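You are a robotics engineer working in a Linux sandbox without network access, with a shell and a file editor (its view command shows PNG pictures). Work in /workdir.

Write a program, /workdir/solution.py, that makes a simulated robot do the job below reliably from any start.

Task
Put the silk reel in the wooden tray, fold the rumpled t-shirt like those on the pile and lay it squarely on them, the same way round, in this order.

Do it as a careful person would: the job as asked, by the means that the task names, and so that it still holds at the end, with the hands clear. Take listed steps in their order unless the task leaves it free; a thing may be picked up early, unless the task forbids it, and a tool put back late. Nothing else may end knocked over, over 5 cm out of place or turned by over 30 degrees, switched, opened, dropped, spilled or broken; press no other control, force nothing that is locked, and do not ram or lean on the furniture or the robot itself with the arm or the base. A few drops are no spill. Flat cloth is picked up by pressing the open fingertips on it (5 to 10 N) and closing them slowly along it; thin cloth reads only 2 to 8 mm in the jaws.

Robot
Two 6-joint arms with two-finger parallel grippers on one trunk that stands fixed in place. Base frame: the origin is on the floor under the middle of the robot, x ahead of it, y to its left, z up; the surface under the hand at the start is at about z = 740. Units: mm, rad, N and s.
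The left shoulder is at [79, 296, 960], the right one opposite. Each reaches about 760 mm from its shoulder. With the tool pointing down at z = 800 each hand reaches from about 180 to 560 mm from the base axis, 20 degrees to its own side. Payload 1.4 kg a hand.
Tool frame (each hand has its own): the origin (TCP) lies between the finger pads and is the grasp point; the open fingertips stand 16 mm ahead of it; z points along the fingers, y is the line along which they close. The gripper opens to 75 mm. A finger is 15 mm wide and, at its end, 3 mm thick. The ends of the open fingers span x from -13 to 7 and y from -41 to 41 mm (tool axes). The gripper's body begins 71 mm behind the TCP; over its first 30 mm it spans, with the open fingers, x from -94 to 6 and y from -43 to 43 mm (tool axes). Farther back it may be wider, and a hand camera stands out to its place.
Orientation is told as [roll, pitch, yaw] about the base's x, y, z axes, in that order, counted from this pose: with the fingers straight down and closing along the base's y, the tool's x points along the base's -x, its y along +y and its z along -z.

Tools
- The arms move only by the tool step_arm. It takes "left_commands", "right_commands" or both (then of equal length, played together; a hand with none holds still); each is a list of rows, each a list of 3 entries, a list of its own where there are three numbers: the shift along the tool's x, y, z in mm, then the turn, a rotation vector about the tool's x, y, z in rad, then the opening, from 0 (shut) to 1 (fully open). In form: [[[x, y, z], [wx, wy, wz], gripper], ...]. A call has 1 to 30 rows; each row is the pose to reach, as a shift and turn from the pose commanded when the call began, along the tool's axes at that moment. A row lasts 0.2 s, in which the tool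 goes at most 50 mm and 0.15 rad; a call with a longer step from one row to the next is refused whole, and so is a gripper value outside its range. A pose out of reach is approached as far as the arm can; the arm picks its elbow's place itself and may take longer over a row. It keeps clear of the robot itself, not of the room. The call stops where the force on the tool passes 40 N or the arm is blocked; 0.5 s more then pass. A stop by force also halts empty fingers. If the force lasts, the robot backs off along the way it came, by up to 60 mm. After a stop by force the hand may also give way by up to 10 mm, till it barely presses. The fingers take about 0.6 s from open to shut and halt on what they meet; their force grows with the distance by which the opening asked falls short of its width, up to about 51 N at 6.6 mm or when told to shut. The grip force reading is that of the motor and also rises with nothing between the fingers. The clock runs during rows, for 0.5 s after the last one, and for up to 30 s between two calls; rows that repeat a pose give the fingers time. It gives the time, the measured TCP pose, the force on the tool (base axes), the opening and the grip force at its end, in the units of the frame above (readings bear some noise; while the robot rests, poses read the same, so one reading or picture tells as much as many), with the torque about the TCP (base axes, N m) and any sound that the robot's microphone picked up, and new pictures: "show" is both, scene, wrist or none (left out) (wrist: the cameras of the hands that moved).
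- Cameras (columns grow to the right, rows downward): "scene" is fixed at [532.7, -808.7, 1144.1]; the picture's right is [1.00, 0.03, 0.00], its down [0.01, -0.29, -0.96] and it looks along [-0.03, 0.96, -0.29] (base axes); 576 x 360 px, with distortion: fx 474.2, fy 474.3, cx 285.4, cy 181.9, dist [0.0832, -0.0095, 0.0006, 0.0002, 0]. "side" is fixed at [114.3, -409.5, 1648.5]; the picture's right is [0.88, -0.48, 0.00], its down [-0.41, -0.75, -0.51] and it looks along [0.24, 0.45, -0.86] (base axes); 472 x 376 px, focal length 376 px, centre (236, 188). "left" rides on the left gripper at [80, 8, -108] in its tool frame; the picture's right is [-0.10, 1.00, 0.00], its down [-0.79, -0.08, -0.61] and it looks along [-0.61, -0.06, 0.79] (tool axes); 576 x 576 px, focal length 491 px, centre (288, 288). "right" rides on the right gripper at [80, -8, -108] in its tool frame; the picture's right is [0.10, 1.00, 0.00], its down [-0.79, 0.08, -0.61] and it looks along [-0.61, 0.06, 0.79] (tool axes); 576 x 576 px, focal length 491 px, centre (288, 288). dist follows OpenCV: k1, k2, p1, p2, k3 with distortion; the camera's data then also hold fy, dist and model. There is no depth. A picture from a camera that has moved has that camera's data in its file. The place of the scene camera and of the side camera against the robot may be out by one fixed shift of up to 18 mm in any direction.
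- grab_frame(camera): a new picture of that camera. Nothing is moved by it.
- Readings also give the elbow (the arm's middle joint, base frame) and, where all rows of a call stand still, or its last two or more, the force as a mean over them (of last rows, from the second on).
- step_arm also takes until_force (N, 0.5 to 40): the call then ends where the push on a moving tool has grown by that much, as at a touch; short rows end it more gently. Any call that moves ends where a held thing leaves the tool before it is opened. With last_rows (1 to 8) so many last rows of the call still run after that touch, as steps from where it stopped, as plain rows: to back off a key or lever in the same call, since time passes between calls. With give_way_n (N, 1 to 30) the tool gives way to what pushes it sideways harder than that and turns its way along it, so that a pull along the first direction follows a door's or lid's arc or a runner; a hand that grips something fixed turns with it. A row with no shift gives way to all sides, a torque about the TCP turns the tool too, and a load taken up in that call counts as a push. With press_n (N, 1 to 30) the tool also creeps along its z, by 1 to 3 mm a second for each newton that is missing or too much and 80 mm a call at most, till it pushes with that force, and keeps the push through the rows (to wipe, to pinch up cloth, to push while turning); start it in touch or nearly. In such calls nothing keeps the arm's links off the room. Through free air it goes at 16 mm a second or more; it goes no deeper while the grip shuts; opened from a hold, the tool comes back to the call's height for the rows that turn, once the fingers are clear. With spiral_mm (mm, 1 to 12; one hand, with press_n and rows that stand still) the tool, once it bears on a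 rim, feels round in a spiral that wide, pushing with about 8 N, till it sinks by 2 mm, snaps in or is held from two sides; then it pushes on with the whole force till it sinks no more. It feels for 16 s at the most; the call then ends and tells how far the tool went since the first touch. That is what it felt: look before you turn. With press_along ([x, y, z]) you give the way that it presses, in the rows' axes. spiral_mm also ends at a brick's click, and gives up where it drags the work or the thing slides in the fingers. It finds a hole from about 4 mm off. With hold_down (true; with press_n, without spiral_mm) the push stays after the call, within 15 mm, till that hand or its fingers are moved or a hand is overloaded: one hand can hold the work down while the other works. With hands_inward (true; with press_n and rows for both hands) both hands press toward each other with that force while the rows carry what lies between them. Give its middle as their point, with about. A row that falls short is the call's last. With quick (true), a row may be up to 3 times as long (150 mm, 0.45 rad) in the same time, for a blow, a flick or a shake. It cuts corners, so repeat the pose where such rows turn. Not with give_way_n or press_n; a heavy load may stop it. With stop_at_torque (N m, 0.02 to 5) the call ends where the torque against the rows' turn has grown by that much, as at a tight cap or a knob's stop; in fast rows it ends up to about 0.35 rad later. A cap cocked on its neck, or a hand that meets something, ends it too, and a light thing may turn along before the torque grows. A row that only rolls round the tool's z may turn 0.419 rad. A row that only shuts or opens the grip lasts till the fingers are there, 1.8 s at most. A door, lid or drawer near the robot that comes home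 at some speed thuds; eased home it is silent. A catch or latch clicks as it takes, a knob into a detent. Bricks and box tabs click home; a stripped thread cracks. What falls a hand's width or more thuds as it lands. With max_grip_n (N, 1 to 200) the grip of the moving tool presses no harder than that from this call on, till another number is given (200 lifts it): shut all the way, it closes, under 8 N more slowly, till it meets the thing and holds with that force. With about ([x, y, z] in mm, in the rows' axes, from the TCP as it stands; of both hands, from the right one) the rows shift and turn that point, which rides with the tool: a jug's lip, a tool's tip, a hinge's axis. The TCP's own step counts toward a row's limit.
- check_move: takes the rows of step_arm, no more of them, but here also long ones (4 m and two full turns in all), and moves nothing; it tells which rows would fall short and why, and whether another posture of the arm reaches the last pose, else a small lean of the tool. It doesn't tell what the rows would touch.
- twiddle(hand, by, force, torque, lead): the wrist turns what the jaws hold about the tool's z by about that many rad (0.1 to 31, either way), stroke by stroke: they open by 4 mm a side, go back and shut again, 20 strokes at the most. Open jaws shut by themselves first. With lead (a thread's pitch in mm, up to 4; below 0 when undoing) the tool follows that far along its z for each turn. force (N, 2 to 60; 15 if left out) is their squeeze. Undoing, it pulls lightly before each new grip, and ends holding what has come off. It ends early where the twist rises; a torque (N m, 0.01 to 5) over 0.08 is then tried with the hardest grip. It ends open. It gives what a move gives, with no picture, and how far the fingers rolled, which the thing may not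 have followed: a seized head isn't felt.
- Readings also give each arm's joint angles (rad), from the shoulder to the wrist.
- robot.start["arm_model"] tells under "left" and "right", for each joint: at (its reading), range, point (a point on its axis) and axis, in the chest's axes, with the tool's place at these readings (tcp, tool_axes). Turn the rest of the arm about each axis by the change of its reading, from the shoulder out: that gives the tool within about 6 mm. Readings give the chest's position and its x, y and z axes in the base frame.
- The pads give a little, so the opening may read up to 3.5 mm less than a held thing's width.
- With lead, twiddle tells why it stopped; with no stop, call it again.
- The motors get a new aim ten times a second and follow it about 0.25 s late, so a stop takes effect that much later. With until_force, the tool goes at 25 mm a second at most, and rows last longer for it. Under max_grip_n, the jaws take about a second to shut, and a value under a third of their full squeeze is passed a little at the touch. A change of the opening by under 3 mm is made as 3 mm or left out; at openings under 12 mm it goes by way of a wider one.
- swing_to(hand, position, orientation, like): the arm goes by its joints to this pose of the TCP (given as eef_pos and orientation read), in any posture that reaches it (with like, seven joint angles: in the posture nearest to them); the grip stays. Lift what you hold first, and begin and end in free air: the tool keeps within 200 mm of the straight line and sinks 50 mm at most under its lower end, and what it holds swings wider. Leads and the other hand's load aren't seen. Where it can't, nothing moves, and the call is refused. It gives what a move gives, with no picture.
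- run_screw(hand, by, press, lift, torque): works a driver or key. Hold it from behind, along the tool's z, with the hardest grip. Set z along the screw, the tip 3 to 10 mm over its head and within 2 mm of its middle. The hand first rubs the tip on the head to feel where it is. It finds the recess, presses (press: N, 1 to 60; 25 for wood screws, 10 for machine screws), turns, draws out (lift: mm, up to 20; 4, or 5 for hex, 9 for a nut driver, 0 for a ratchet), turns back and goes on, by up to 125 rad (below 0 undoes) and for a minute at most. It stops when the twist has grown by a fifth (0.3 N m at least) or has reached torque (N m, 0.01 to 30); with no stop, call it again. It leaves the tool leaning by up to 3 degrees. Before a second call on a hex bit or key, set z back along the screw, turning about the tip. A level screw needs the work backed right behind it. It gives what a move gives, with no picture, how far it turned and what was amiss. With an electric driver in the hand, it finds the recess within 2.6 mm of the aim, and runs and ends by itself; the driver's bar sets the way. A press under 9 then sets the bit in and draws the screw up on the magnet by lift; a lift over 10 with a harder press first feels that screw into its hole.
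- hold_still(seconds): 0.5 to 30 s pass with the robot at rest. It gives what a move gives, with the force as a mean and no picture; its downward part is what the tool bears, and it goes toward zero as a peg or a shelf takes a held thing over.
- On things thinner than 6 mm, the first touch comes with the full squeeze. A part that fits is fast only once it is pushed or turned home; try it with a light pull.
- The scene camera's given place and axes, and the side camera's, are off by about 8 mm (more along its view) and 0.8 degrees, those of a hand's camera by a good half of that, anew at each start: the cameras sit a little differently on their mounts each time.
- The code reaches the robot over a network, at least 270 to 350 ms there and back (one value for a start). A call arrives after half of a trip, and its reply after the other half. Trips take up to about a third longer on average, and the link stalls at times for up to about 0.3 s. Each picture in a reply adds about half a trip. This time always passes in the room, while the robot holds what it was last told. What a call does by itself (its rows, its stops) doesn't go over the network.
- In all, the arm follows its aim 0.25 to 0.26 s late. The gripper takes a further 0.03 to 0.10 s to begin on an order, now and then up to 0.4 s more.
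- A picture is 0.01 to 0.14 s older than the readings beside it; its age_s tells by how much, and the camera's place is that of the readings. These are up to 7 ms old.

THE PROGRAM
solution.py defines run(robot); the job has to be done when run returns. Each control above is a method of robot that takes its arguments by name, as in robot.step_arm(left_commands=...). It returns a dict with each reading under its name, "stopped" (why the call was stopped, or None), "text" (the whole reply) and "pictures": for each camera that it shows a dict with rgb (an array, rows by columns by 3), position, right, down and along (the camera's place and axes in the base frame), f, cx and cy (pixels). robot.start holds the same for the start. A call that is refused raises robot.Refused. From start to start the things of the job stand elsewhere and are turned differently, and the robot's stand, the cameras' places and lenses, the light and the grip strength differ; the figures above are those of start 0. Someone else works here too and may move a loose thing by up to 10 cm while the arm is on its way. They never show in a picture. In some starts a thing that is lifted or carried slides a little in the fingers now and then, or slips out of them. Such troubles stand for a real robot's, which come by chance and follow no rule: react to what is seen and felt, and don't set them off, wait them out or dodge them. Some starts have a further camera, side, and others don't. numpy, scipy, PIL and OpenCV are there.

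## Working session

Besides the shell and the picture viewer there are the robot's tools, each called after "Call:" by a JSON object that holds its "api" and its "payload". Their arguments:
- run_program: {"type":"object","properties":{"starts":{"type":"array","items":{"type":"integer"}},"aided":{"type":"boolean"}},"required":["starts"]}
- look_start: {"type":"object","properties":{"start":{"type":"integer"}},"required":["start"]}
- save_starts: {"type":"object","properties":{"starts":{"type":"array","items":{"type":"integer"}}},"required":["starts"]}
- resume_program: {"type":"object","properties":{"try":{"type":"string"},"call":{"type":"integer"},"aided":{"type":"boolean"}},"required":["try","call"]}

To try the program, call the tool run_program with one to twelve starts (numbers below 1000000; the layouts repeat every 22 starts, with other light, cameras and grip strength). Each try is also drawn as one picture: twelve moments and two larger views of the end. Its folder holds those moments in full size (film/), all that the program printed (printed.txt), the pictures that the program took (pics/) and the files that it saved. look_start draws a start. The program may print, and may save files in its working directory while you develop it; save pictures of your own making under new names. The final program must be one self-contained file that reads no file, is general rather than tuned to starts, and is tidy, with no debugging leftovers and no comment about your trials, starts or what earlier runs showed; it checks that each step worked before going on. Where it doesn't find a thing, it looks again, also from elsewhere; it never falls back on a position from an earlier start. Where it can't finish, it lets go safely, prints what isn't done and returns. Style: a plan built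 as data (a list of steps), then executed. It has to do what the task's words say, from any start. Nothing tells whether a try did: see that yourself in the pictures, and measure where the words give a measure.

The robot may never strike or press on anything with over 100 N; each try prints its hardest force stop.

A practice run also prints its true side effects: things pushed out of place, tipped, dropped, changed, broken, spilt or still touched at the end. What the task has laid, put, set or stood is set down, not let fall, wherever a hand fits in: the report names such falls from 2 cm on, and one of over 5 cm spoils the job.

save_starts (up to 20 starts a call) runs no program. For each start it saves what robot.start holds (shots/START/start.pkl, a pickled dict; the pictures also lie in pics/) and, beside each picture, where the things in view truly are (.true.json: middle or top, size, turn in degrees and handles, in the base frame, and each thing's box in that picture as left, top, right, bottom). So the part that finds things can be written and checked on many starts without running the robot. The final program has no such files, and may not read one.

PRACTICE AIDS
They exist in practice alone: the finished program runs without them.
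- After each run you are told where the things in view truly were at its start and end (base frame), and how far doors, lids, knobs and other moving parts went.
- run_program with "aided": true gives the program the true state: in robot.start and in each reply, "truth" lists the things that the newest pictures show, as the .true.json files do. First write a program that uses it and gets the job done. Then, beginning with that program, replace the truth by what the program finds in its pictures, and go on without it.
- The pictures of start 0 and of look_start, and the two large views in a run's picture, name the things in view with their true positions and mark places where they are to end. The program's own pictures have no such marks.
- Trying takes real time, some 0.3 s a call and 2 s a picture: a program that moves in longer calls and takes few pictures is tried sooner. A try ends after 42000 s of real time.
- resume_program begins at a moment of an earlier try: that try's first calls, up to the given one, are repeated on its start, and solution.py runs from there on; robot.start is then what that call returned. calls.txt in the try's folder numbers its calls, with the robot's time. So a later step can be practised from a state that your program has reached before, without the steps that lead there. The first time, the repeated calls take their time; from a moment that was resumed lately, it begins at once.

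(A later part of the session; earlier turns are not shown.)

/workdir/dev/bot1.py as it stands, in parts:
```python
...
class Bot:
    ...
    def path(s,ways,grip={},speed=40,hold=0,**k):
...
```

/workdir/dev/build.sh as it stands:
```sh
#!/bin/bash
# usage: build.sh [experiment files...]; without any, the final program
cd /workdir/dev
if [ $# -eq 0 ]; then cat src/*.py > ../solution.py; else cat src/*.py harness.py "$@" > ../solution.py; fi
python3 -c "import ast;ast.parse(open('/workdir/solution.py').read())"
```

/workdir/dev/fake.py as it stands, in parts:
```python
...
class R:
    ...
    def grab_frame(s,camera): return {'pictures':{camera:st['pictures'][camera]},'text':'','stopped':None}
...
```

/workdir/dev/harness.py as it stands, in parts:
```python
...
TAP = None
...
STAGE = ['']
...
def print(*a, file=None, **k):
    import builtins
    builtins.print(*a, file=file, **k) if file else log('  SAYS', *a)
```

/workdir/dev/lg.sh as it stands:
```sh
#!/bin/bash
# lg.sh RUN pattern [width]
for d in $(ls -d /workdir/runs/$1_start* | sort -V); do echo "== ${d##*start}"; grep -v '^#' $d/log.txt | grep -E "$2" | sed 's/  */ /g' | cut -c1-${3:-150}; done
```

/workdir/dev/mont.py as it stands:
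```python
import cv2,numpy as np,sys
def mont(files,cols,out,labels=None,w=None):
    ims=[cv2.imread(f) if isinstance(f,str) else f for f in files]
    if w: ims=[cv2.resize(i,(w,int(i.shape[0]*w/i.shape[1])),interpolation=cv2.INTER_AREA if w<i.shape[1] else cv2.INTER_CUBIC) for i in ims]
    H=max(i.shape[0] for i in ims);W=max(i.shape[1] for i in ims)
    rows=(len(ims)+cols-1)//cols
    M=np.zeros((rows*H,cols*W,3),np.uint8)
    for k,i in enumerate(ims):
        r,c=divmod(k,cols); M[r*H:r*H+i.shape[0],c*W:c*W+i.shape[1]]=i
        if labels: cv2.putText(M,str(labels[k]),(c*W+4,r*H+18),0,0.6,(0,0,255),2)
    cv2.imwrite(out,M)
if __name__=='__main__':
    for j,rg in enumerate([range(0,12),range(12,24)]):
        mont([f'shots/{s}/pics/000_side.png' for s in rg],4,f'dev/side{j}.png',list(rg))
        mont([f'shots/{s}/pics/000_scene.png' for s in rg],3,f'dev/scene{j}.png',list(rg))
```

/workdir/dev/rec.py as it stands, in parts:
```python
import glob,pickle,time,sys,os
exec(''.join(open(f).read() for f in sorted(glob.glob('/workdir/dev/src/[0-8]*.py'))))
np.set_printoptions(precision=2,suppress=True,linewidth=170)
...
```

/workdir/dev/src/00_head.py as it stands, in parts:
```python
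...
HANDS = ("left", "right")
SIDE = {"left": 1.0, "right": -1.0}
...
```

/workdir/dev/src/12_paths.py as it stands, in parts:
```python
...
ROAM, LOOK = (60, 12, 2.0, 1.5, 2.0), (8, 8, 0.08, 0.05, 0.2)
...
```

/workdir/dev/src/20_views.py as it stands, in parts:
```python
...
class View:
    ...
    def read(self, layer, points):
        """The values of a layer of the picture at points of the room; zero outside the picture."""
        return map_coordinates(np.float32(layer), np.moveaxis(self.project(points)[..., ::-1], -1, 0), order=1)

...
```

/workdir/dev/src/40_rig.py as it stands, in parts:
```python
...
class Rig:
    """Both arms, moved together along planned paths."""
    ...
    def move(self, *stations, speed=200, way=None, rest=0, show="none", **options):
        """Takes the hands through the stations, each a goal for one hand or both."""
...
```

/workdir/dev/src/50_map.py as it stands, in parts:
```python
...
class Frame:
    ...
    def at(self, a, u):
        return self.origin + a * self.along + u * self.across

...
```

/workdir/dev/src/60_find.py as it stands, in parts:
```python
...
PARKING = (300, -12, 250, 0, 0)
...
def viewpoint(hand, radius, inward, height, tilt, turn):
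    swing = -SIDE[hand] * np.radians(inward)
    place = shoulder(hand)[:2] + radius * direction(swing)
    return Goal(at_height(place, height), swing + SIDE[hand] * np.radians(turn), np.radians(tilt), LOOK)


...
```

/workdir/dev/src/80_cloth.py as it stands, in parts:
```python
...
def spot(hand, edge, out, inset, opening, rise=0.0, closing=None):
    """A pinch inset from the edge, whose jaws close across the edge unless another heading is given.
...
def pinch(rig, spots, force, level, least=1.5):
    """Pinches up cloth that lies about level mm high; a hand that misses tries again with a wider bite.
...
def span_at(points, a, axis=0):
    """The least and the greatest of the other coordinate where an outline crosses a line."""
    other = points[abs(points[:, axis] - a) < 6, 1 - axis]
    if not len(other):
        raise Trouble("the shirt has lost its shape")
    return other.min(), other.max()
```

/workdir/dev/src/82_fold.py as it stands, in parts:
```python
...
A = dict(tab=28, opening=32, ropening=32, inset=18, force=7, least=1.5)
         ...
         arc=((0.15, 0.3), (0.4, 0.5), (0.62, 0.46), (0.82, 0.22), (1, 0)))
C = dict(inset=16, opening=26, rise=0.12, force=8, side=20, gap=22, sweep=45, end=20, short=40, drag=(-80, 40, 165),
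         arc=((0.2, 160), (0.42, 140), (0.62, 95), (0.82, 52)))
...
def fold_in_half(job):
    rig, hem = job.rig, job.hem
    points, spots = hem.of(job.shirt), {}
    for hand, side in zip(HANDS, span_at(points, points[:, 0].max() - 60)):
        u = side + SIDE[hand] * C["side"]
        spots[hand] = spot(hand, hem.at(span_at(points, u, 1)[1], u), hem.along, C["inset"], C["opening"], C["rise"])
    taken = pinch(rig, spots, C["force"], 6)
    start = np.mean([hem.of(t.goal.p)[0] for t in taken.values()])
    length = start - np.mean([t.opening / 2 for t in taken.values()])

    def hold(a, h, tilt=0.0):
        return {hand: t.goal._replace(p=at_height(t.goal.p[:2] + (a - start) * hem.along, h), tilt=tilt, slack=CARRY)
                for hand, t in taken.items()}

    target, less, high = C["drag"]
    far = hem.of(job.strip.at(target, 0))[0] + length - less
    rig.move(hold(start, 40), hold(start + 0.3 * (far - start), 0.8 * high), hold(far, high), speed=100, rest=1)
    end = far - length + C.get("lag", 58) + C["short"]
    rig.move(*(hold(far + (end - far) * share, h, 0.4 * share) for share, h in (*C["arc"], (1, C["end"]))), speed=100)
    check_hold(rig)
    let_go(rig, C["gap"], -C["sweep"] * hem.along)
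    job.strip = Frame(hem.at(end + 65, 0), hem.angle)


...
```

Call:
{"api": "resume_program", "payload": {"try": "019_start11", "call": 54}}

```text
start 11: the program ran to its end; ended at 151 s after 27 calls; force stops 0; side effects: none; picture: runs/023_start11/film.png
truly, at the start (base frame, mm): silk reel middle [650.0, 27.0, 761.0], turned -135.0 degrees; wooden tray top [365.0, 481.0, 744.0], turned -117.0 degrees; rumpled t-shirt middle [396.0, 198.0, 748.0], its own corners (two of the hem, then the upper outer ends) [[297.0, 333.0, 742.0], [215.0, 91.0, 742.0], [484.0, -29.0, 743.0], [415.0, 403.0, 742.0]], the middle of its top edge [570.0, 223.0, 742.0], 67% lying open; folded yellow t-shirt middle [338.0, -217.0, 771.0], turned -89.0 degrees; folded yellow t-shirt middle [349.0, -224.0, 750.0], turned -91.0 degrees; wooden tray middle [365.0, 481.0, 750.0], turned -117.0 degrees; neck disc middle [319.0, -505.0, 744.0], turned -90.0 degrees
truly, at the end (base frame, mm): silk reel middle [367.0, 483.0, 766.0], turned -80.0 degrees; wooden tray top [365.0, 481.0, 744.0], turned -117.0 degrees; rumpled t-shirt middle [491.0, 145.0, 745.0], its own corners (two of the hem, then the upper outer ends) [[531.0, 404.0, 742.0], [670.0, 269.0, 754.0], [415.0, 58.0, 749.0], [280.0, 179.0, 741.0]], the middle of its top edge [391.0, -23.0, 742.0], 80% lying open; folded yellow t-shirt middle [338.0, -217.0, 771.0], turned -89.0 degrees; folded yellow t-shirt middle [349.0, -224.0, 750.0], turned -91.0 degrees; wooden tray middle [365.0, 481.0, 750.0], turned -117.0 degrees; neck disc middle [319.0, -505.0, 744.0], turned -90.0 degrees; form slice middle [418.0, -622.0, 753.0], turned -97.0 degrees
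```

Call:
{"api": "resume_program", "payload": {"try": "019_start19", "call": 74}}

```text
start 19: the program ran to its end; ended at 170 s after 24 calls; force stops 0; side effects: none; picture: runs/024_start19/film.png
truly, at the start (base frame, mm): silk reel middle [572.0, -228.0, 761.0], turned -115.0 degrees; wooden tray top [401.0, 534.0, 744.0], turned -55.0 degrees; rumpled t-shirt middle [431.0, 155.0, 748.0], its own corners (two of the hem, then the upper outer ends) [[353.0, 304.0, 742.0], [236.0, 77.0, 742.0], [484.0, -82.0, 743.0], [480.0, 356.0, 741.0]], the middle of its top edge [607.0, 154.0, 742.0], 67% lying open; shoulder piece middle [272.0, -505.0, 753.0], turned -77.0 degrees; neck disc middle [369.0, -505.0, 744.0], turned -90.0 degrees; folded yellow t-shirt middle [388.0, -217.0, 771.0], turned -89.0 degrees; folded yellow t-shirt middle [399.0, -224.0, 750.0], turned -91.0 degrees; wooden tray middle [401.0, 534.0, 750.0], turned -55.0 degrees; form slice middle [368.0, -622.0, 753.0], turned -95.0 degrees; form slice middle [468.0, -622.0, 753.0], turned -97.0 degrees
truly, at the end (base frame, mm): silk reel middle [391.0, 529.0, 766.0], turned 17.0 degrees; wooden tray top [401.0, 534.0, 744.0], turned -55.0 degrees; rumpled t-shirt middle [499.0, 124.0, 744.0], its own corners (two of the hem, then the upper outer ends) [[522.0, 387.0, 742.0], [673.0, 251.0, 746.0], [414.0, 53.0, 748.0], [257.0, 157.0, 742.0]], the middle of its top edge [408.0, -57.0, 742.0], 80% lying open; folded yellow t-shirt middle [388.0, -217.0, 771.0], turned -89.0 degrees; folded yellow t-shirt middle [399.0, -224.0, 750.0], turned -91.0 degrees
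```

Call:
{"api": "resume_program", "payload": {"try": "019_start0", "call": 115}}

```text
start 0: the program ran to its end; ended at 284 s after 53 calls; force stops 0; side effects: none; picture: runs/025_start0/film.png
truly, at the start (base frame, mm): silk reel middle [666.0, -145.0, 761.0], turned -50.0 degrees; wooden tray top [285.0, 405.0, 744.0], turned -107.0 degrees; rumpled t-shirt middle [372.0, 119.0, 748.0], its own corners (two of the hem, then the upper outer ends) [[300.0, 270.0, 742.0], [173.0, 49.0, 742.0], [415.0, -121.0, 743.0], [429.0, 317.0, 741.0]], the middle of its top edge [547.0, 110.0, 742.0], 67% lying open; folded yellow t-shirt middle [338.0, -267.0, 771.0], turned -89.0 degrees; folded yellow t-shirt middle [349.0, -274.0, 750.0], turned -91.0 degrees; neck disc middle [319.0, -555.0, 744.0], turned -90.0 degrees; wooden tray middle [285.0, 405.0, 750.0], turned -107.0 degrees
truly, at the end (base frame, mm): silk reel middle [282.0, 405.0, 766.0], turned 132.0 degrees; wooden tray top [285.0, 405.0, 744.0], turned -107.0 degrees; rumpled t-shirt middle [518.0, 28.0, 752.0], its own corners (two of the hem, then the upper outer ends) [[525.0, 161.0, 752.0], [609.0, 107.0, 757.0], [502.0, 10.0, 747.0], [469.0, -13.0, 745.0]], the middle of its top edge [575.0, 95.0, 748.0], 33% lying open; folded yellow t-shirt middle [338.0, -267.0, 771.0], turned -89.0 degrees; folded yellow t-shirt middle [349.0, -274.0, 750.0], turned -91.0 degrees; wooden tray middle [285.0, 405.0, 750.0], turned -107.0 degrees
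```

Call:
{"api": "resume_program", "payload": {"try": "019_start9", "call": 95}}

```text
start 9: the program ran to its end; ended at 240 s after 36 calls; force stops 0; side effects: none; picture: runs/026_start9/film.png
truly, at the start (base frame, mm): silk reel middle [542.0, -431.0, 761.0], turned -139.0 degrees; wooden tray top [340.0, 280.0, 744.0], turned -100.0 degrees; rumpled t-shirt middle [365.0, -30.0, 748.0], its own corners (two of the hem, then the upper outer ends) [[290.0, 121.0, 742.0], [167.0, -103.0, 742.0], [412.0, -268.0, 743.0], [418.0, 170.0, 741.0]], the middle of its top edge [540.0, -35.0, 742.0], 67% lying open; folded yellow t-shirt middle [338.0, -417.0, 771.0], turned -89.0 degrees; folded yellow t-shirt middle [349.0, -424.0, 750.0], turned -91.0 degrees; wooden tray middle [340.0, 280.0, 750.0], turned -100.0 degrees; shoulder piece middle [222.0, -705.0, 753.0], turned -77.0 degrees; neck disc middle [319.0, -705.0, 744.0], turned -90.0 degrees
truly, at the end (base frame, mm): silk reel middle [338.0, 284.0, 766.0], turned -59.0 degrees; wooden tray top [340.0, 280.0, 744.0], turned -100.0 degrees; rumpled t-shirt middle [510.0, -54.0, 752.0], its own corners (two of the hem, then the upper outer ends) [[539.0, 57.0, 753.0], [598.0, 10.0, 752.0], [484.0, -29.0, 755.0], [430.0, -46.0, 749.0]], the middle of its top edge [574.0, 17.0, 746.0], 30% lying open; wooden tray middle [340.0, 280.0, 750.0], turned -100.0 degrees; folded yellow t-shirt middle [338.0, -417.0, 771.0], turned -89.0 degrees; folded yellow t-shirt middle [349.0, -424.0, 750.0], turned -91.0 degrees
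```

Call:
{"api": "resume_program", "payload": {"try": "019_start0", "call": 115}}

```text
start 0: the program ran to its end; ended at 281 s after 49 calls; force stops 0; side effects: none; picture: runs/027_start0/film.png
truly, at the start (base frame, mm): silk reel middle [666.0, -145.0, 761.0], turned -50.0 degrees; wooden tray top [285.0, 405.0, 744.0], turned -107.0 degrees; rumpled t-shirt middle [372.0, 119.0, 748.0], its own corners (two of the hem, then the upper outer ends) [[300.0, 270.0, 742.0], [173.0, 49.0, 742.0], [415.0, -121.0, 743.0], [429.0, 317.0, 741.0]], the middle of its top edge [547.0, 110.0, 742.0], 67% lying open; folded yellow t-shirt middle [338.0, -267.0, 771.0], turned -89.0 degrees; folded yellow t-shirt middle [349.0, -274.0, 750.0], turned -91.0 degrees; neck disc middle [319.0, -555.0, 744.0], turned -90.0 degrees; wooden tray middle [285.0, 405.0, 750.0], turned -107.0 degrees
truly, at the end (base frame, mm): silk reel middle [282.0, 405.0, 766.0], turned 132.0 degrees; wooden tray top [285.0, 405.0, 744.0], turned -107.0 degrees; rumpled t-shirt middle [517.0, 41.0, 752.0], its own corners (two of the hem, then the upper outer ends) [[517.0, 164.0, 752.0], [598.0, 114.0, 757.0], [499.0, 70.0, 752.0], [499.0, 37.0, 745.0]], the middle of its top edge [569.0, 108.0, 759.0], 32% lying open; folded yellow t-shirt middle [338.0, -267.0, 771.0], turned -89.0 degrees; folded yellow t-shirt middle [349.0, -274.0, 750.0], turned -91.0 degrees; wooden tray middle [285.0, 405.0, 750.0], turned -107.0 degrees
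```

Call:
{"api": "resume_program", "payload": {"try": "019_start9", "call": 95}}

```text
start 9: the program ran to its end; ended at 258 s after 49 calls; force stops 0; side effects: none; picture: runs/028_start9/film.png
truly, at the start (base frame, mm): silk reel middle [542.0, -431.0, 761.0], turned -139.0 degrees; wooden tray top [340.0, 280.0, 744.0], turned -100.0 degrees; rumpled t-shirt middle [365.0, -30.0, 748.0], its own corners (two of the hem, then the upper outer ends) [[290.0, 121.0, 742.0], [167.0, -103.0, 742.0], [412.0, -268.0, 743.0], [418.0, 170.0, 741.0]], the middle of its top edge [540.0, -35.0, 742.0], 67% lying open; folded yellow t-shirt middle [338.0, -417.0, 771.0], turned -89.0 degrees; folded yellow t-shirt middle [349.0, -424.0, 750.0], turned -91.0 degrees; wooden tray middle [340.0, 280.0, 750.0], turned -100.0 degrees; shoulder piece middle [222.0, -705.0, 753.0], turned -77.0 degrees; neck disc middle [319.0, -705.0, 744.0], turned -90.0 degrees
truly, at the end (base frame, mm): silk reel middle [338.0, 284.0, 766.0], turned -59.0 degrees; wooden tray top [340.0, 280.0, 744.0], turned -100.0 degrees; rumpled t-shirt middle [514.0, -57.0, 753.0], its own corners (two of the hem, then the upper outer ends) [[553.0, 47.0, 751.0], [605.0, -2.0, 751.0], [489.0, -33.0, 773.0], [483.0, -22.0, 749.0]], the middle of its top edge [568.0, 19.0, 747.0], 29% lying open; wooden tray middle [340.0, 280.0, 750.0], turned -100.0 degrees; folded yellow t-shirt middle [338.0, -417.0, 771.0], turned -89.0 degrees; folded yellow t-shirt middle [349.0, -424.0, 750.0], turned -91.0 degrees
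```

```bash
cd /workdir/dev && cat > rr.py <<'E'
# rr.py first last 'globs' cols width : montage over a range of runs
import sys,glob,os
from mont import mont
a,b,pat,cols,w=int(sys.argv[1]),int(sys.argv[2]),sys.argv[3],int(sys.argv[4]),int(sys.argv[5])
files=[];labels=[]
for n in range(a,b+1):
    for d in sorted(glob.glob('/workdir/runs/%03d_start*'%n),key=lambda d:int(d.split('start')[1])):
        for p in pat.split(','):
            for f in sorted(glob.glob(d+'/'+p)):
                files.append(f);labels.append('%d/%s %s'%(n,d.split('start')[1],os.path.basename(f)[2:-4]))
mont(files,cols,'/workdir/dev/t.png',labels,w);print(len(files))
E
./lg.sh '02[0-8]' 'update|pinch|SAYS|seen|fit|FAIL|Error' 135 | sed 's/TRUE.*//' ; python3 rr.py 20 28 'o_*.jpg' 6 240
```

```text
== 1
019_start1 R A.update(inset=9) 
 pinch l+0 r+2 l off[-1,0,0] ang[27,-14,0] w0.0 r off[1,4,1] ang[43,37,1] w1.6
 pinch l-2 l off[-2,1,-1] ang[26,-13,0] w3.6
 seen 4 area 110 a -256..189 [-134,110] [-148,101] [-202,104] [-166,100] 
== 1
019_start1 R A.update(inset=14,ropening=44) 
 pinch l+0 r+2 l off[-1,2,0] ang[-33,-11,0] w2.8 r off[3,5,2] ang[27,37,1] w2.0
 seen 4 area 111 a -249..203 [-143,92] [-151,96] [-210,102] [-154,103] 
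== 11
019_start11 R A.update(inset=9) 
 pinch l-2 r-0 l off[-1,0,3] ang[-34,-11,0] w3.1 r off[1,6,3] ang[33,35,1] w1.8
 seen 5 area 119 a -241..203 [-167,97] [-170,100] [-228,95] [-185,93] 
== 11
019_start11 R A.update(inset=4) 
 pinch l-2 r-0 l off[-1,0,3] ang[-32,-12,0] w4.0 r off[1,6,2] ang[37,36,1] w2.0
 seen 5 area 120 a -248..194 [-166,99] [-172,101] [-235,93] [-188,86] 
== 19
019_start19 R A.update(inset=9,ropening=40,force=9) 
 pinch l-2 r-2 l off[1,0,2] ang[-29,3,0] w4.3 r off[-1,6,-1] ang[17,30,1] w3.5
 seen 4 area 117 a -229..220 [-159,99] [-159,99] [-219,95] [-168,95] 
== 0
019_start0 B C.update(rise=0.12) 
 pinch l+4 r-2 l off[-1,-1,0] ang[-33,24,7] w4.6 r off[1,0,-2] ang[-34,-9,7] w4.2
 pinch l+8 l off[3,3,2] ang[-32,26,8] w0.0
 pinch l+12 l off[0,1,2] ang[-32,26,8] w2.6
 seen 4 area 44 a -125..104 [-112,96] [-110,105] [-107,108] [-100,110] 
 fit 6 [98,20] miss 9.9
== 9
019_start9 B C.update(rise=0.12) 
 pinch l+0 r-4 l off[1,-1,4] ang[-35,25,7] w0.0 r off[2,0,0] ang[-36,-2,7] w5.2
 pinch l+12 l off[2,3,4] ang[-34,25,8] w4.4
 seen 4 area 42 a -125..95 [-106,98] [-106,98] [-111,103] [-103,108] 
 fit 6 [90,17] miss 8.4
== 0
019_start0 B C.update(rise=0.05,inset=14,opening=36) 
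 pinch l+4 r-2 l off[4,7,2] ang[-32,24,5] w0.0 r off[3,3,-2] ang[-34,-9,4] w5.3
 pinch l+12 l off[6,6,2] ang[-32,26,5] w0.0
 pinch l+16 l off[5,4,2] ang[-32,25,5] w4.8
 seen 4 area 43 a -124..101 [-122,91] [-119,90] [-116,97] [-108,103] 
 fit 8 [94,15] miss 9.1
== 9
019_start9 B C.update(rise=0.05,inset=14,opening=36) 
 pinch l+2 r-4 l off[6,4,4] ang[-34,25,4] w0.0 r off[6,5,0] ang[-36,-2,5] w4.2
 pinch l+10 l off[7,4,5] ang[-33,26,5] w0.0
 pinch l+14 l off[7,3,5] ang[-33,26,5] w5.7
 seen 4 area 40 a -120..95 [-92,102] [-95,103] [-102,102] [-100,102] 
 fit 1 [93,10] miss 6.4
9
```

View /workdir/dev/t.png

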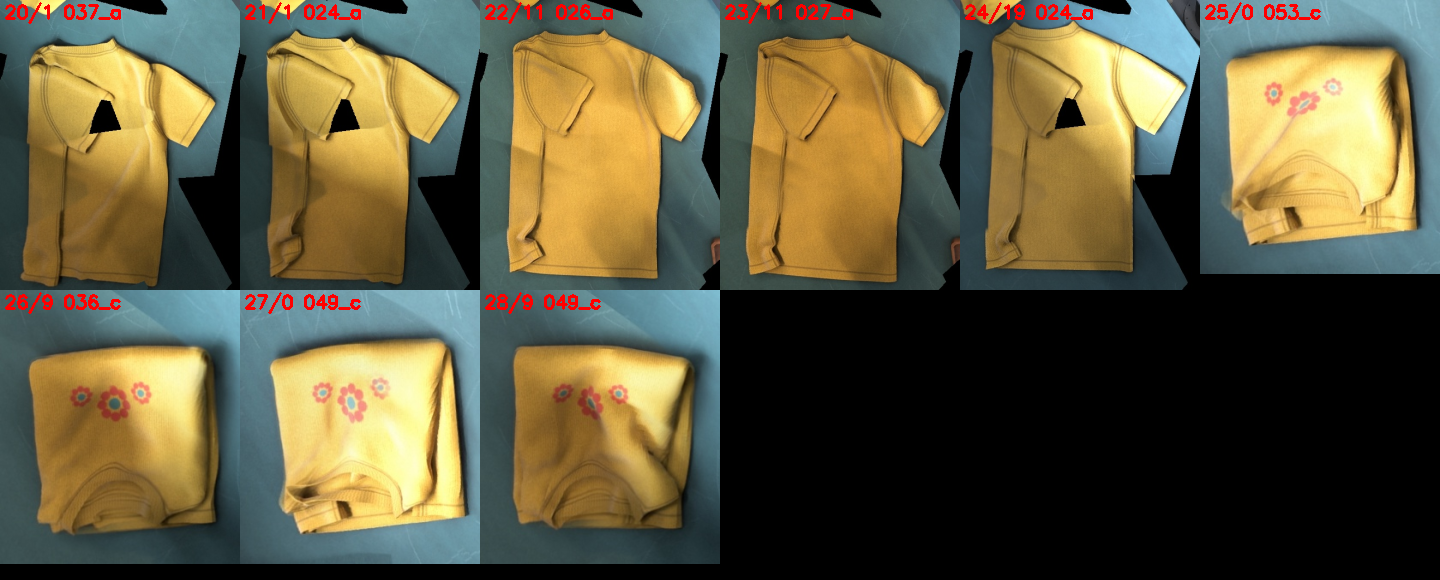

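```bash
cd /workdir/dev && python3 - <<'E'
def sub(f,a,b,n=1):
    s=open('/workdir/dev/src/'+f).read(); assert a in s,(f,a); open('/workdir/dev/src/'+f,'w').write(s.replace(a,b,n))
sub('82_fold.py','''    taken = pinch(rig, spots, C["force"], 6)
''','''    rig.move({"right": viewpoint("right", *PARKING)}, way=ROAM)
    taken = {hand: pinch(rig, {hand: spots[hand]}, C["force"], 6)[hand] for hand in HANDS}
''')
E
./build.sh x1.py; cat > queue.txt <<'E'
019_start0 B C C.update(rise=0.0)
019_start9 B C C.update(rise=0.0)
019_start0 B C C.update(rise=0.1)
019_start1 R A A.update(inset=9,ropening=44,force=10)
019_start1 R A A.update(inset=6,ropening=56,force=10)
019_start1 R A A.update(inset=9,ropening=40,force=14)
E
```

```text
(no output)
```

Call:
{"api": "resume_program", "payload": {"try": "019_start0", "call": 115}}

```text
start 0: the program ran to its end; ended at 297 s after 56 calls; force stops 0; side effects: none; picture: runs/029_start0/film.png
truly, at the start (base frame, mm): silk reel middle [666.0, -145.0, 761.0], turned -50.0 degrees; wooden tray top [285.0, 405.0, 744.0], turned -107.0 degrees; rumpled t-shirt middle [372.0, 119.0, 748.0], its own corners (two of the hem, then the upper outer ends) [[300.0, 270.0, 742.0], [173.0, 49.0, 742.0], [415.0, -121.0, 743.0], [429.0, 317.0, 741.0]], the middle of its top edge [547.0, 110.0, 742.0], 67% lying open; folded yellow t-shirt middle [338.0, -267.0, 771.0], turned -89.0 degrees; folded yellow t-shirt middle [349.0, -274.0, 750.0], turned -91.0 degrees; neck disc middle [319.0, -555.0, 744.0], turned -90.0 degrees; wooden tray middle [285.0, 405.0, 750.0], turned -107.0 degrees
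truly, at the end (base frame, mm): silk reel middle [282.0, 405.0, 766.0], turned 132.0 degrees; wooden tray top [285.0, 405.0, 744.0], turned -107.0 degrees; rumpled t-shirt middle [531.0, -26.0, 756.0], its own corners (two of the hem, then the upper outer ends) [[580.0, 138.0, 750.0], [649.0, 79.0, 755.0], [492.0, -2.0, 778.0], [501.0, -56.0, 744.0]], the middle of its top edge [520.0, -92.0, 761.0], 37% lying open; folded yellow t-shirt middle [338.0, -267.0, 771.0], turned -89.0 degrees; folded yellow t-shirt middle [349.0, -274.0, 750.0], turned -91.0 degrees; wooden tray middle [285.0, 405.0, 750.0], turned -107.0 degrees
```

Call:
{"api": "resume_program", "payload": {"try": "019_start9", "call": 95}}

```text
start 9: the program ran to its end; ended at 302 s after 83 calls; force stops 0; side effects: none; picture: runs/030_start9/film.png
truly, at the start (base frame, mm): silk reel middle [542.0, -431.0, 761.0], turned -139.0 degrees; wooden tray top [340.0, 280.0, 744.0], turned -100.0 degrees; rumpled t-shirt middle [365.0, -30.0, 748.0], its own corners (two of the hem, then the upper outer ends) [[290.0, 121.0, 742.0], [167.0, -103.0, 742.0], [412.0, -268.0, 743.0], [418.0, 170.0, 741.0]], the middle of its top edge [540.0, -35.0, 742.0], 67% lying open; folded yellow t-shirt middle [338.0, -417.0, 771.0], turned -89.0 degrees; folded yellow t-shirt middle [349.0, -424.0, 750.0], turned -91.0 degrees; wooden tray middle [340.0, 280.0, 750.0], turned -100.0 degrees; shoulder piece middle [222.0, -705.0, 753.0], turned -77.0 degrees; neck disc middle [319.0, -705.0, 744.0], turned -90.0 degrees
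truly, at the end (base frame, mm): silk reel middle [338.0, 284.0, 766.0], turned -59.0 degrees; wooden tray top [340.0, 280.0, 744.0], turned -100.0 degrees; rumpled t-shirt middle [505.0, -60.0, 752.0], its own corners (two of the hem, then the upper outer ends) [[565.0, 49.0, 752.0], [614.0, -7.0, 753.0], [472.0, -56.0, 755.0], [455.0, -66.0, 748.0]], the middle of its top edge [559.0, 8.0, 756.0], 32% lying open; wooden tray middle [340.0, 280.0, 750.0], turned -100.0 degrees; folded yellow t-shirt middle [338.0, -417.0, 771.0], turned -89.0 degrees; folded yellow t-shirt middle [349.0, -424.0, 750.0], turned -91.0 degrees
```

Call:
{"api": "resume_program", "payload": {"try": "019_start0", "call": 115}}

```text
start 0: the program ran to its end; ended at 296 s after 62 calls; force stops 0; side effects: none; picture: runs/031_start0/film.png
truly, at the start (base frame, mm): silk reel middle [666.0, -145.0, 761.0], turned -50.0 degrees; wooden tray top [285.0, 405.0, 744.0], turned -107.0 degrees; rumpled t-shirt middle [372.0, 119.0, 748.0], its own corners (two of the hem, then the upper outer ends) [[300.0, 270.0, 742.0], [173.0, 49.0, 742.0], [415.0, -121.0, 743.0], [429.0, 317.0, 741.0]], the middle of its top edge [547.0, 110.0, 742.0], 67% lying open; folded yellow t-shirt middle [338.0, -267.0, 771.0], turned -89.0 degrees; folded yellow t-shirt middle [349.0, -274.0, 750.0], turned -91.0 degrees; neck disc middle [319.0, -555.0, 744.0], turned -90.0 degrees; wooden tray middle [285.0, 405.0, 750.0], turned -107.0 degrees
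truly, at the end (base frame, mm): silk reel middle [282.0, 405.0, 766.0], turned 132.0 degrees; wooden tray top [285.0, 405.0, 744.0], turned -107.0 degrees; rumpled t-shirt middle [514.0, 36.0, 753.0], its own corners (two of the hem, then the upper outer ends) [[539.0, 157.0, 753.0], [610.0, 95.0, 757.0], [488.0, 32.0, 759.0], [497.0, 30.0, 745.0]], the middle of its top edge [565.0, 104.0, 752.0], 32% lying open; folded yellow t-shirt middle [338.0, -267.0, 771.0], turned -89.0 degrees; folded yellow t-shirt middle [349.0, -274.0, 750.0], turned -91.0 degrees; wooden tray middle [285.0, 405.0, 750.0], turned -107.0 degrees
```

Call:
{"api": "resume_program", "payload": {"try": "019_start1", "call": 54}}

```text
start 1: the program ran to its end; ended at 167 s after 37 calls; force stops 0; side effects: none; picture: runs/032_start1/film.png
truly, at the start (base frame, mm): silk reel middle [574.0, -149.0, 761.0], turned 67.0 degrees; wooden tray top [288.0, 479.0, 744.0], turned -112.0 degrees; rumpled t-shirt middle [382.0, 200.0, 748.0], its own corners (two of the hem, then the upper outer ends) [[281.0, 334.0, 742.0], [202.0, 91.0, 742.0], [473.0, -26.0, 743.0], [398.0, 406.0, 741.0]], the middle of its top edge [555.0, 227.0, 742.0], 67% lying open; folded yellow t-shirt middle [338.0, -217.0, 771.0], turned -89.0 degrees; neck disc middle [319.0, -505.0, 744.0], turned -90.0 degrees; folded yellow t-shirt middle [349.0, -224.0, 750.0], turned -91.0 degrees; wooden tray middle [288.0, 479.0, 750.0], turned -112.0 degrees
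truly, at the end (base frame, mm): silk reel middle [283.0, 481.0, 766.0], turned -179.0 degrees; wooden tray top [289.0, 480.0, 744.0], turned -112.0 degrees; rumpled t-shirt middle [507.0, 125.0, 746.0], its own corners (two of the hem, then the upper outer ends) [[560.0, 370.0, 742.0], [697.0, 267.0, 755.0], [420.0, 53.0, 748.0], [275.0, 164.0, 747.0]], the middle of its top edge [400.0, -39.0, 742.0], 74% lying open; folded yellow t-shirt middle [338.0, -217.0, 771.0], turned -89.0 degrees; folded yellow t-shirt middle [349.0, -224.0, 750.0], turned -91.0 degrees; wooden tray middle [289.0, 480.0, 750.0], turned -112.0 degrees
```

Call:
{"api": "resume_program", "payload": {"try": "019_start1", "call": 54}}

```text
start 1: the program ran to its end; ended at 174 s after 41 calls; force stops 0; side effects: none; picture: runs/033_start1/film.png
truly, at the start (base frame, mm): silk reel middle [574.0, -149.0, 761.0], turned 67.0 degrees; wooden tray top [288.0, 479.0, 744.0], turned -112.0 degrees; rumpled t-shirt middle [382.0, 200.0, 748.0], its own corners (two of the hem, then the upper outer ends) [[281.0, 334.0, 742.0], [202.0, 91.0, 742.0], [473.0, -26.0, 743.0], [398.0, 406.0, 741.0]], the middle of its top edge [555.0, 227.0, 742.0], 67% lying open; folded yellow t-shirt middle [338.0, -217.0, 771.0], turned -89.0 degrees; neck disc middle [319.0, -505.0, 744.0], turned -90.0 degrees; folded yellow t-shirt middle [349.0, -224.0, 750.0], turned -91.0 degrees; wooden tray middle [288.0, 479.0, 750.0], turned -112.0 degrees
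truly, at the end (base frame, mm): silk reel middle [283.0, 481.0, 766.0], turned -179.0 degrees; wooden tray top [289.0, 480.0, 744.0], turned -112.0 degrees; rumpled t-shirt middle [516.0, 125.0, 745.0], its own corners (two of the hem, then the upper outer ends) [[555.0, 377.0, 742.0], [705.0, 267.0, 750.0], [437.0, 57.0, 748.0], [281.0, 159.0, 742.0]], the middle of its top edge [419.0, -51.0, 742.0], 76% lying open; folded yellow t-shirt middle [338.0, -217.0, 771.0], turned -89.0 degrees; folded yellow t-shirt middle [349.0, -224.0, 750.0], turned -91.0 degrees; wooden tray middle [289.0, 480.0, 750.0], turned -112.0 degrees
```

Call:
{"api": "resume_program", "payload": {"try": "019_start1", "call": 54}}

```text
start 1: the program ran to its end; ended at 162 s after 37 calls; force stops 0; side effects: none; picture: runs/034_start1/film.png
truly, at the start (base frame, mm): silk reel middle [574.0, -149.0, 761.0], turned 67.0 degrees; wooden tray top [288.0, 479.0, 744.0], turned -112.0 degrees; rumpled t-shirt middle [382.0, 200.0, 748.0], its own corners (two of the hem, then the upper outer ends) [[281.0, 334.0, 742.0], [202.0, 91.0, 742.0], [473.0, -26.0, 743.0], [398.0, 406.0, 741.0]], the middle of its top edge [555.0, 227.0, 742.0], 67% lying open; folded yellow t-shirt middle [338.0, -217.0, 771.0], turned -89.0 degrees; neck disc middle [319.0, -505.0, 744.0], turned -90.0 degrees; folded yellow t-shirt middle [349.0, -224.0, 750.0], turned -91.0 degrees; wooden tray middle [288.0, 479.0, 750.0], turned -112.0 degrees
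truly, at the end (base frame, mm): silk reel middle [283.0, 481.0, 766.0], turned -179.0 degrees; wooden tray top [289.0, 480.0, 744.0], turned -112.0 degrees; rumpled t-shirt middle [506.0, 124.0, 746.0], its own corners (two of the hem, then the upper outer ends) [[565.0, 367.0, 742.0], [691.0, 271.0, 745.0], [420.0, 49.0, 748.0], [276.0, 171.0, 744.0]], the middle of its top edge [401.0, -40.0, 742.0], 74% lying open; folded yellow t-shirt middle [338.0, -217.0, 771.0], turned -89.0 degrees; folded yellow t-shirt middle [349.0, -224.0, 750.0], turned -91.0 degrees; wooden tray middle [289.0, 480.0, 750.0], turned -112.0 degrees
```

```bash
cd /workdir/dev && cat > lr.sh <<'E'
#!/bin/bash
# lr.sh first last pattern [width]
for n in $(seq $1 $2); do ./lg.sh $(printf %03d $n) "$3" ${4:-135} | sed "s/TRUE.*//; s/^== /== $n\//"; done
E
chmod +x lr.sh; ./lr.sh 29 34 'update|pinch|SAYS|seen|fit|FAIL|Error|place' ; python3 rr.py 29 34 'o_*.jpg' 6 240
```

```text
== 29/0
019_start0 B C.update(rise=0.0) 
 pinch l-0 l off[2,6,1] ang[-35,4,2] w0.0
 pinch l+4 l off[3,6,1] ang[-34,4,2] w1.7
 pinch r+0 r off[0,1,0] ang[-33,-8,0] w4.4
 SAYS Could not fold it in half: the left hand is empty.
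 seen 4 area 52 a -91..196 [-62,138] [-66,146] [-64,148] [-56,149] 
 fit -5 [-97,50] miss 19.6
 FAILED
== 30/9
019_start9 B C.update(rise=0.0) 
 pinch l+0 l off[2,2,3] ang[-36,14,1] w0.0
 pinch l+4 l off[4,3,4] ang[-35,14,1] w0.0
 pinch l+6 l off[6,5,4] ang[-36,14,2] w0.0
 SAYS Could not fold it in half: the fingers get no hold of the shirt.
 seen 4 area 85 a -213..234 [-117,81] [-119,84] [-112,89] [-109,95] 
 fit 3 [-208,-24] miss 8.3
 pinch l+0 l off[3,4,3] ang[-34,13,1] w3.6
 pinch r+4 r off[3,2,1] ang[-34,-6,1] w4.4
 seen 4 area 45 a -135..97 [-75,113] [-106,117] [-111,109] [-111,102] 
 fit -7 [93,-22] miss 11.2
== 31/0
019_start0 B C.update(rise=0.1) 
 pinch l+2 l off[2,5,0] ang[-35,4,7] w0.0
 pinch l+2 l+2 l off[2,4,1] ang[-35,4,7] w2.7
 pinch r+6 r off[-4,2,-1] ang[-32,-10,6] w5.3
 seen 4 area 43 a -119..101 [-102,99] [-107,100] [-109,99] [-111,99] 
 fit 1 [99,6] miss 8.7
== 32/1
019_start1 R A.update(inset=9,ropening=44,force=10) 
 place -125 [520,110]
 pinch l+0 r+2 l off[-1,1,-1] ang[27,-14,0] w1.2 r off[-3,6,0] ang[43,37,1] w2.0
 pinch l+2 l off[0,3,-1] ang[25,-14,0] w3.8
 seen 4 area 109 a -246..194 [-139,106] [-149,101] [-203,102] [-145,98] 
== 33/1
019_start1 R A.update(inset=6,ropening=56,force=10) 
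 place -125 [520,110]
 pinch l+0 r+2 l off[-2,2,-1] ang[26,-14,0] w0.0 r off[-3,6,0] ang[44,37,2] w2.8
 pinch l-2 l off[-1,1,-1] ang[25,-13,0] w3.6
 seen 4 area 112 a -248..198 [-139,110] [-146,106] [-199,108] [-152,101] 
== 34/1
019_start1 R A.update(inset=9,ropening=40,force=14) 
 place -125 [520,110]
 pinch l+0 r+4 l off[-2,2,-1] ang[26,-14,1] w1.2 r off[-4,5,-2] ang[44,37,1] w2.8
 pinch l+2 l off[2,2,-1] ang[25,-14,0] w3.2
 seen 4 area 107 a -242..197 [-134,98] [-148,94] [-210,98] [-164,97] 
7
```

```bash
cd /workdir/dev && python3 - <<'E'
from mont import mont
import glob
f=sorted(glob.glob('/workdir/runs/029_start0/p_*.jpg'))[:3]+sorted(glob.glob('/workdir/runs/030_start9/p_*.jpg'))[:5]+sorted(glob.glob('/workdir/runs/019_start0/o_*_b.jpg'))+sorted(glob.glob('/workdir/runs/019_start9/o_*_b.jpg'))
mont(f,5,'t.png',[x.split('/')[-2][:3]+x.split('/')[-1][1:-4] for x in f],288)
E
```

```text
(no output)
```

View /workdir/dev/t.png

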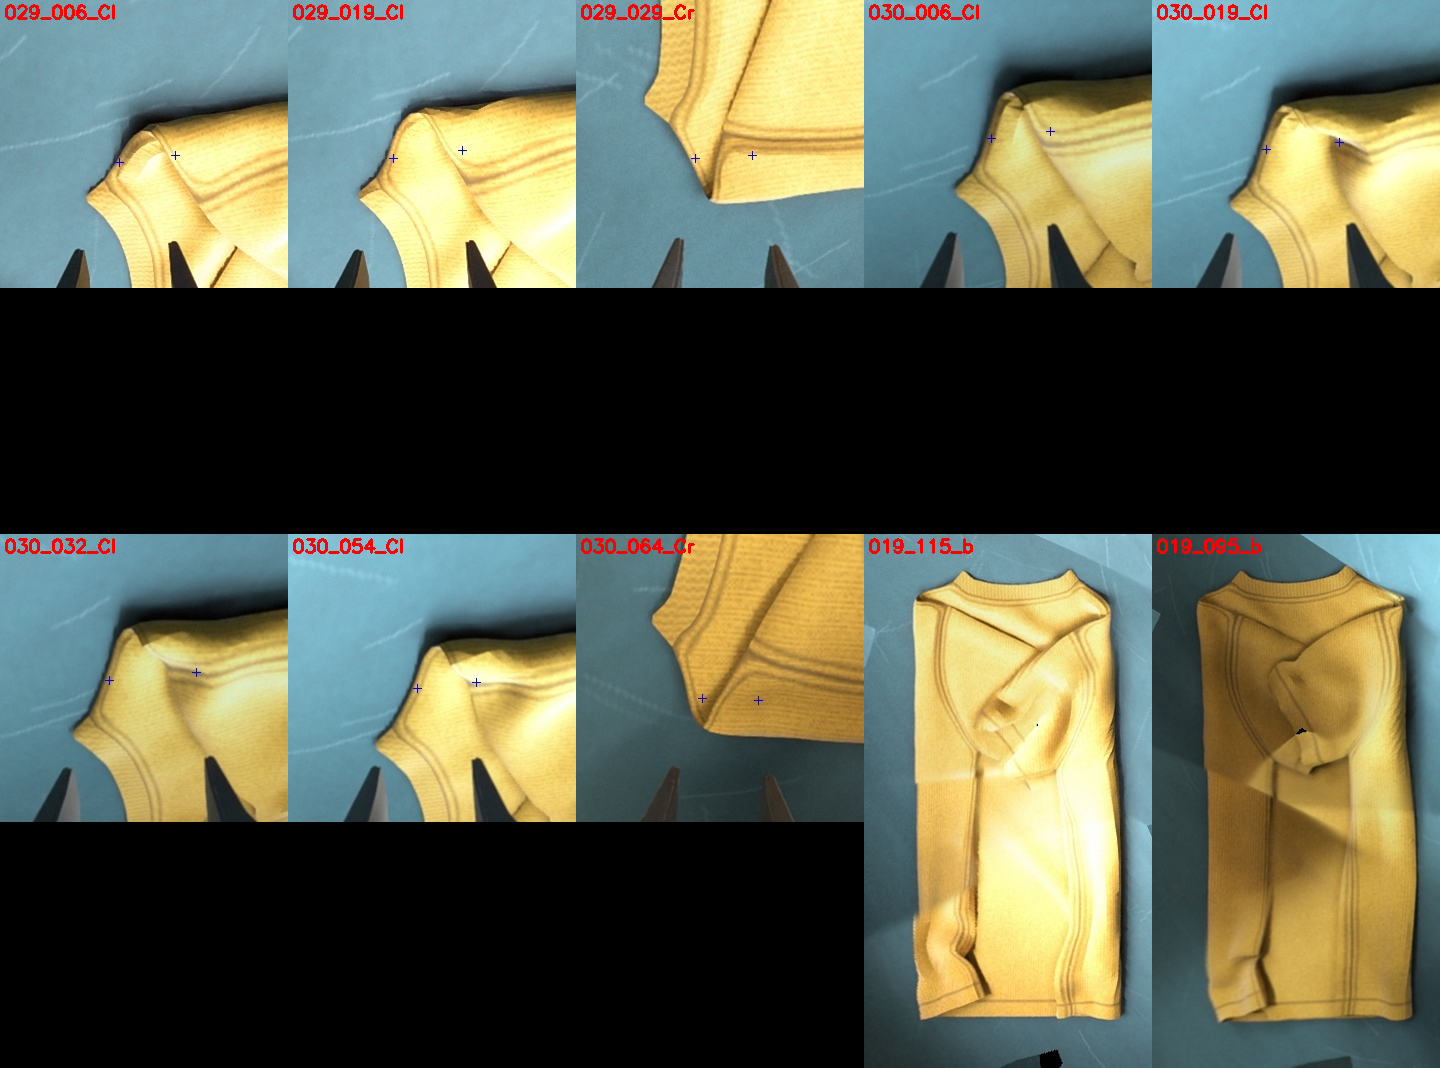

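```bash
cd /workdir/dev && python3 - <<'E'
def sub(f,a,b,n=1):
    s=open('/workdir/dev/'+f).read(); assert a in s,(f,a); open('/workdir/dev/'+f,'w').write(s.replace(a,b,n))
sub('src/82_fold.py','''        u = side + SIDE[hand] * C["side"]
        spots[hand] = spot(hand, hem.at(span_at(points, u, 1)[1], u), hem.along, C["inset"], C["opening"], C["rise"])
''','''        inward, inset, opening, rise = C[hand]
        u = side + SIDE[hand] * inward
        spots[hand] = spot(hand, hem.at(span_at(points, u, 1)[1], u), hem.along, inset, opening, rise)
''')
sub('src/82_fold.py','C = dict(inset=16, opening=26, rise=0.12, force=8, side=20,','C = dict(left=(33, 12, 26, 0), right=(20, 16, 26, 0), force=8,')
s=open('/workdir/dev/harness.py').read()+'''
CLOSE = set()
_play = Rig.play
def _play2(rig, commands, openings=None, **k):
    closing = openings and any(w[-1] == 0 for w in openings.values()) and STAGE[0] in CLOSE
    def shot(tag):
        for h in commands: cv2.imwrite('q_%03d_%s%s%s.jpg' % (TAP.n, STAGE[0], h[0], tag), TAP.grab_frame(camera=h)['pictures'][h]['rgb'][80:320, 168:408, ::-1])
    if closing: shot('0')
    _play(rig, commands, openings, **k)
    if closing: shot('1')
Rig.play = _play2
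'''
open('/workdir/dev/harness.py','w').write(s)
E
./build.sh x1.py; cat > queue.txt <<'E'
019_start0 B C CLOSE={'C'};C.update(left=(33,12,26,0))
019_start9 B C CLOSE={'C'};C.update(left=(33,12,26,0))
019_start0 B C CLOSE={'C'};C.update(left=(20,16,26,0.3))
019_start9 B C CLOSE={'C'};C.update(left=(20,16,26,0.3))
E
```

```text
(no output)
```

Call:
{"api": "resume_program", "payload": {"try": "019_start0", "call": 115}}

```text
start 0: the program ran to its end; ended at 309 s after 73 calls; force stops 0; side effects: none; picture: runs/035_start0/film.png
truly, at the start (base frame, mm): silk reel middle [666.0, -145.0, 761.0], turned -50.0 degrees; wooden tray top [285.0, 405.0, 744.0], turned -107.0 degrees; rumpled t-shirt middle [372.0, 119.0, 748.0], its own corners (two of the hem, then the upper outer ends) [[300.0, 270.0, 742.0], [173.0, 49.0, 742.0], [415.0, -121.0, 743.0], [429.0, 317.0, 741.0]], the middle of its top edge [547.0, 110.0, 742.0], 67% lying open; folded yellow t-shirt middle [338.0, -267.0, 771.0], turned -89.0 degrees; folded yellow t-shirt middle [349.0, -274.0, 750.0], turned -91.0 degrees; neck disc middle [319.0, -555.0, 744.0], turned -90.0 degrees; wooden tray middle [285.0, 405.0, 750.0], turned -107.0 degrees
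truly, at the end (base frame, mm): silk reel middle [282.0, 405.0, 766.0], turned 132.0 degrees; wooden tray top [285.0, 405.0, 744.0], turned -107.0 degrees; rumpled t-shirt middle [518.0, 31.0, 753.0], its own corners (two of the hem, then the upper outer ends) [[523.0, 149.0, 751.0], [602.0, 98.0, 753.0], [492.0, 73.0, 746.0], [463.0, -11.0, 761.0]], the middle of its top edge [568.0, 125.0, 749.0], 30% lying open; folded yellow t-shirt middle [338.0, -267.0, 771.0], turned -89.0 degrees; folded yellow t-shirt middle [349.0, -274.0, 750.0], turned -91.0 degrees; wooden tray middle [285.0, 405.0, 750.0], turned -107.0 degrees
```

Call:
{"api": "resume_program", "payload": {"try": "019_start9", "call": 95}}

```text
start 9: the program ran to its end; ended at 250 s after 54 calls; force stops 0; side effects: none; picture: runs/036_start9/film.png
truly, at the start (base frame, mm): silk reel middle [542.0, -431.0, 761.0], turned -139.0 degrees; wooden tray top [340.0, 280.0, 744.0], turned -100.0 degrees; rumpled t-shirt middle [365.0, -30.0, 748.0], its own corners (two of the hem, then the upper outer ends) [[290.0, 121.0, 742.0], [167.0, -103.0, 742.0], [412.0, -268.0, 743.0], [418.0, 170.0, 741.0]], the middle of its top edge [540.0, -35.0, 742.0], 67% lying open; folded yellow t-shirt middle [338.0, -417.0, 771.0], turned -89.0 degrees; folded yellow t-shirt middle [349.0, -424.0, 750.0], turned -91.0 degrees; wooden tray middle [340.0, 280.0, 750.0], turned -100.0 degrees; shoulder piece middle [222.0, -705.0, 753.0], turned -77.0 degrees; neck disc middle [319.0, -705.0, 744.0], turned -90.0 degrees
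truly, at the end (base frame, mm): silk reel middle [338.0, 284.0, 766.0], turned -59.0 degrees; wooden tray top [340.0, 280.0, 744.0], turned -100.0 degrees; rumpled t-shirt middle [507.0, -67.0, 752.0], its own corners (two of the hem, then the upper outer ends) [[545.0, 51.0, 751.0], [603.0, 2.0, 750.0], [478.0, -47.0, 760.0], [437.0, -91.0, 748.0]], the middle of its top edge [559.0, 10.0, 751.0], 31% lying open; wooden tray middle [340.0, 280.0, 750.0], turned -100.0 degrees; folded yellow t-shirt middle [338.0, -417.0, 771.0], turned -89.0 degrees; folded yellow t-shirt middle [349.0, -424.0, 750.0], turned -91.0 degrees
```

Call:
{"api": "resume_program", "payload": {"try": "019_start0", "call": 115}}

```text
start 0: the program ran to its end; ended at 411 s after 161 calls; force stops 0; side effects: none; picture: runs/037_start0/film.png
truly, at the start (base frame, mm): silk reel middle [666.0, -145.0, 761.0], turned -50.0 degrees; wooden tray top [285.0, 405.0, 744.0], turned -107.0 degrees; rumpled t-shirt middle [372.0, 119.0, 748.0], its own corners (two of the hem, then the upper outer ends) [[300.0, 270.0, 742.0], [173.0, 49.0, 742.0], [415.0, -121.0, 743.0], [429.0, 317.0, 741.0]], the middle of its top edge [547.0, 110.0, 742.0], 67% lying open; folded yellow t-shirt middle [338.0, -267.0, 771.0], turned -89.0 degrees; folded yellow t-shirt middle [349.0, -274.0, 750.0], turned -91.0 degrees; neck disc middle [319.0, -555.0, 744.0], turned -90.0 degrees; wooden tray middle [285.0, 405.0, 750.0], turned -107.0 degrees
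truly, at the end (base frame, mm): silk reel middle [282.0, 405.0, 766.0], turned 132.0 degrees; wooden tray top [285.0, 405.0, 744.0], turned -107.0 degrees; rumpled t-shirt middle [534.0, 64.0, 747.0], its own corners (two of the hem, then the upper outer ends) [[615.0, 277.0, 751.0], [676.0, 213.0, 751.0], [430.0, -12.0, 746.0], [511.0, -14.0, 765.0]], the middle of its top edge [420.0, -97.0, 742.0], 57% lying open; folded yellow t-shirt middle [338.0, -267.0, 771.0], turned -89.0 degrees; folded yellow t-shirt middle [349.0, -274.0, 750.0], turned -91.0 degrees; neck disc middle [319.0, -555.0, 744.0], turned -90.0 degrees
```

Call:
{"api": "resume_program", "payload": {"try": "019_start9", "call": 95}}

```text
start 9: the program ran to its end; ended at 386 s after 165 calls; force stops 0; side effects: none; picture: runs/038_start9/film.png
truly, at the start (base frame, mm): silk reel middle [542.0, -431.0, 761.0], turned -139.0 degrees; wooden tray top [340.0, 280.0, 744.0], turned -100.0 degrees; rumpled t-shirt middle [365.0, -30.0, 748.0], its own corners (two of the hem, then the upper outer ends) [[290.0, 121.0, 742.0], [167.0, -103.0, 742.0], [412.0, -268.0, 743.0], [418.0, 170.0, 741.0]], the middle of its top edge [540.0, -35.0, 742.0], 67% lying open; folded yellow t-shirt middle [338.0, -417.0, 771.0], turned -89.0 degrees; folded yellow t-shirt middle [349.0, -424.0, 750.0], turned -91.0 degrees; wooden tray middle [340.0, 280.0, 750.0], turned -100.0 degrees; shoulder piece middle [222.0, -705.0, 753.0], turned -77.0 degrees; neck disc middle [319.0, -705.0, 744.0], turned -90.0 degrees
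truly, at the end (base frame, mm): silk reel middle [338.0, 284.0, 766.0], turned -59.0 degrees; wooden tray top [340.0, 280.0, 744.0], turned -100.0 degrees; rumpled t-shirt middle [525.0, -34.0, 746.0], its own corners (two of the hem, then the upper outer ends) [[628.0, 164.0, 751.0], [681.0, 112.0, 759.0], [422.0, -96.0, 746.0], [477.0, -145.0, 754.0]], the middle of its top edge [412.0, -195.0, 742.0], 58% lying open; folded yellow t-shirt middle [338.0, -417.0, 771.0], turned -89.0 degrees; folded yellow t-shirt middle [349.0, -424.0, 750.0], turned -91.0 degrees; wooden tray middle [340.0, 280.0, 750.0], turned -100.0 degrees; neck disc middle [319.0, -705.0, 744.0], turned -90.0 degrees
```

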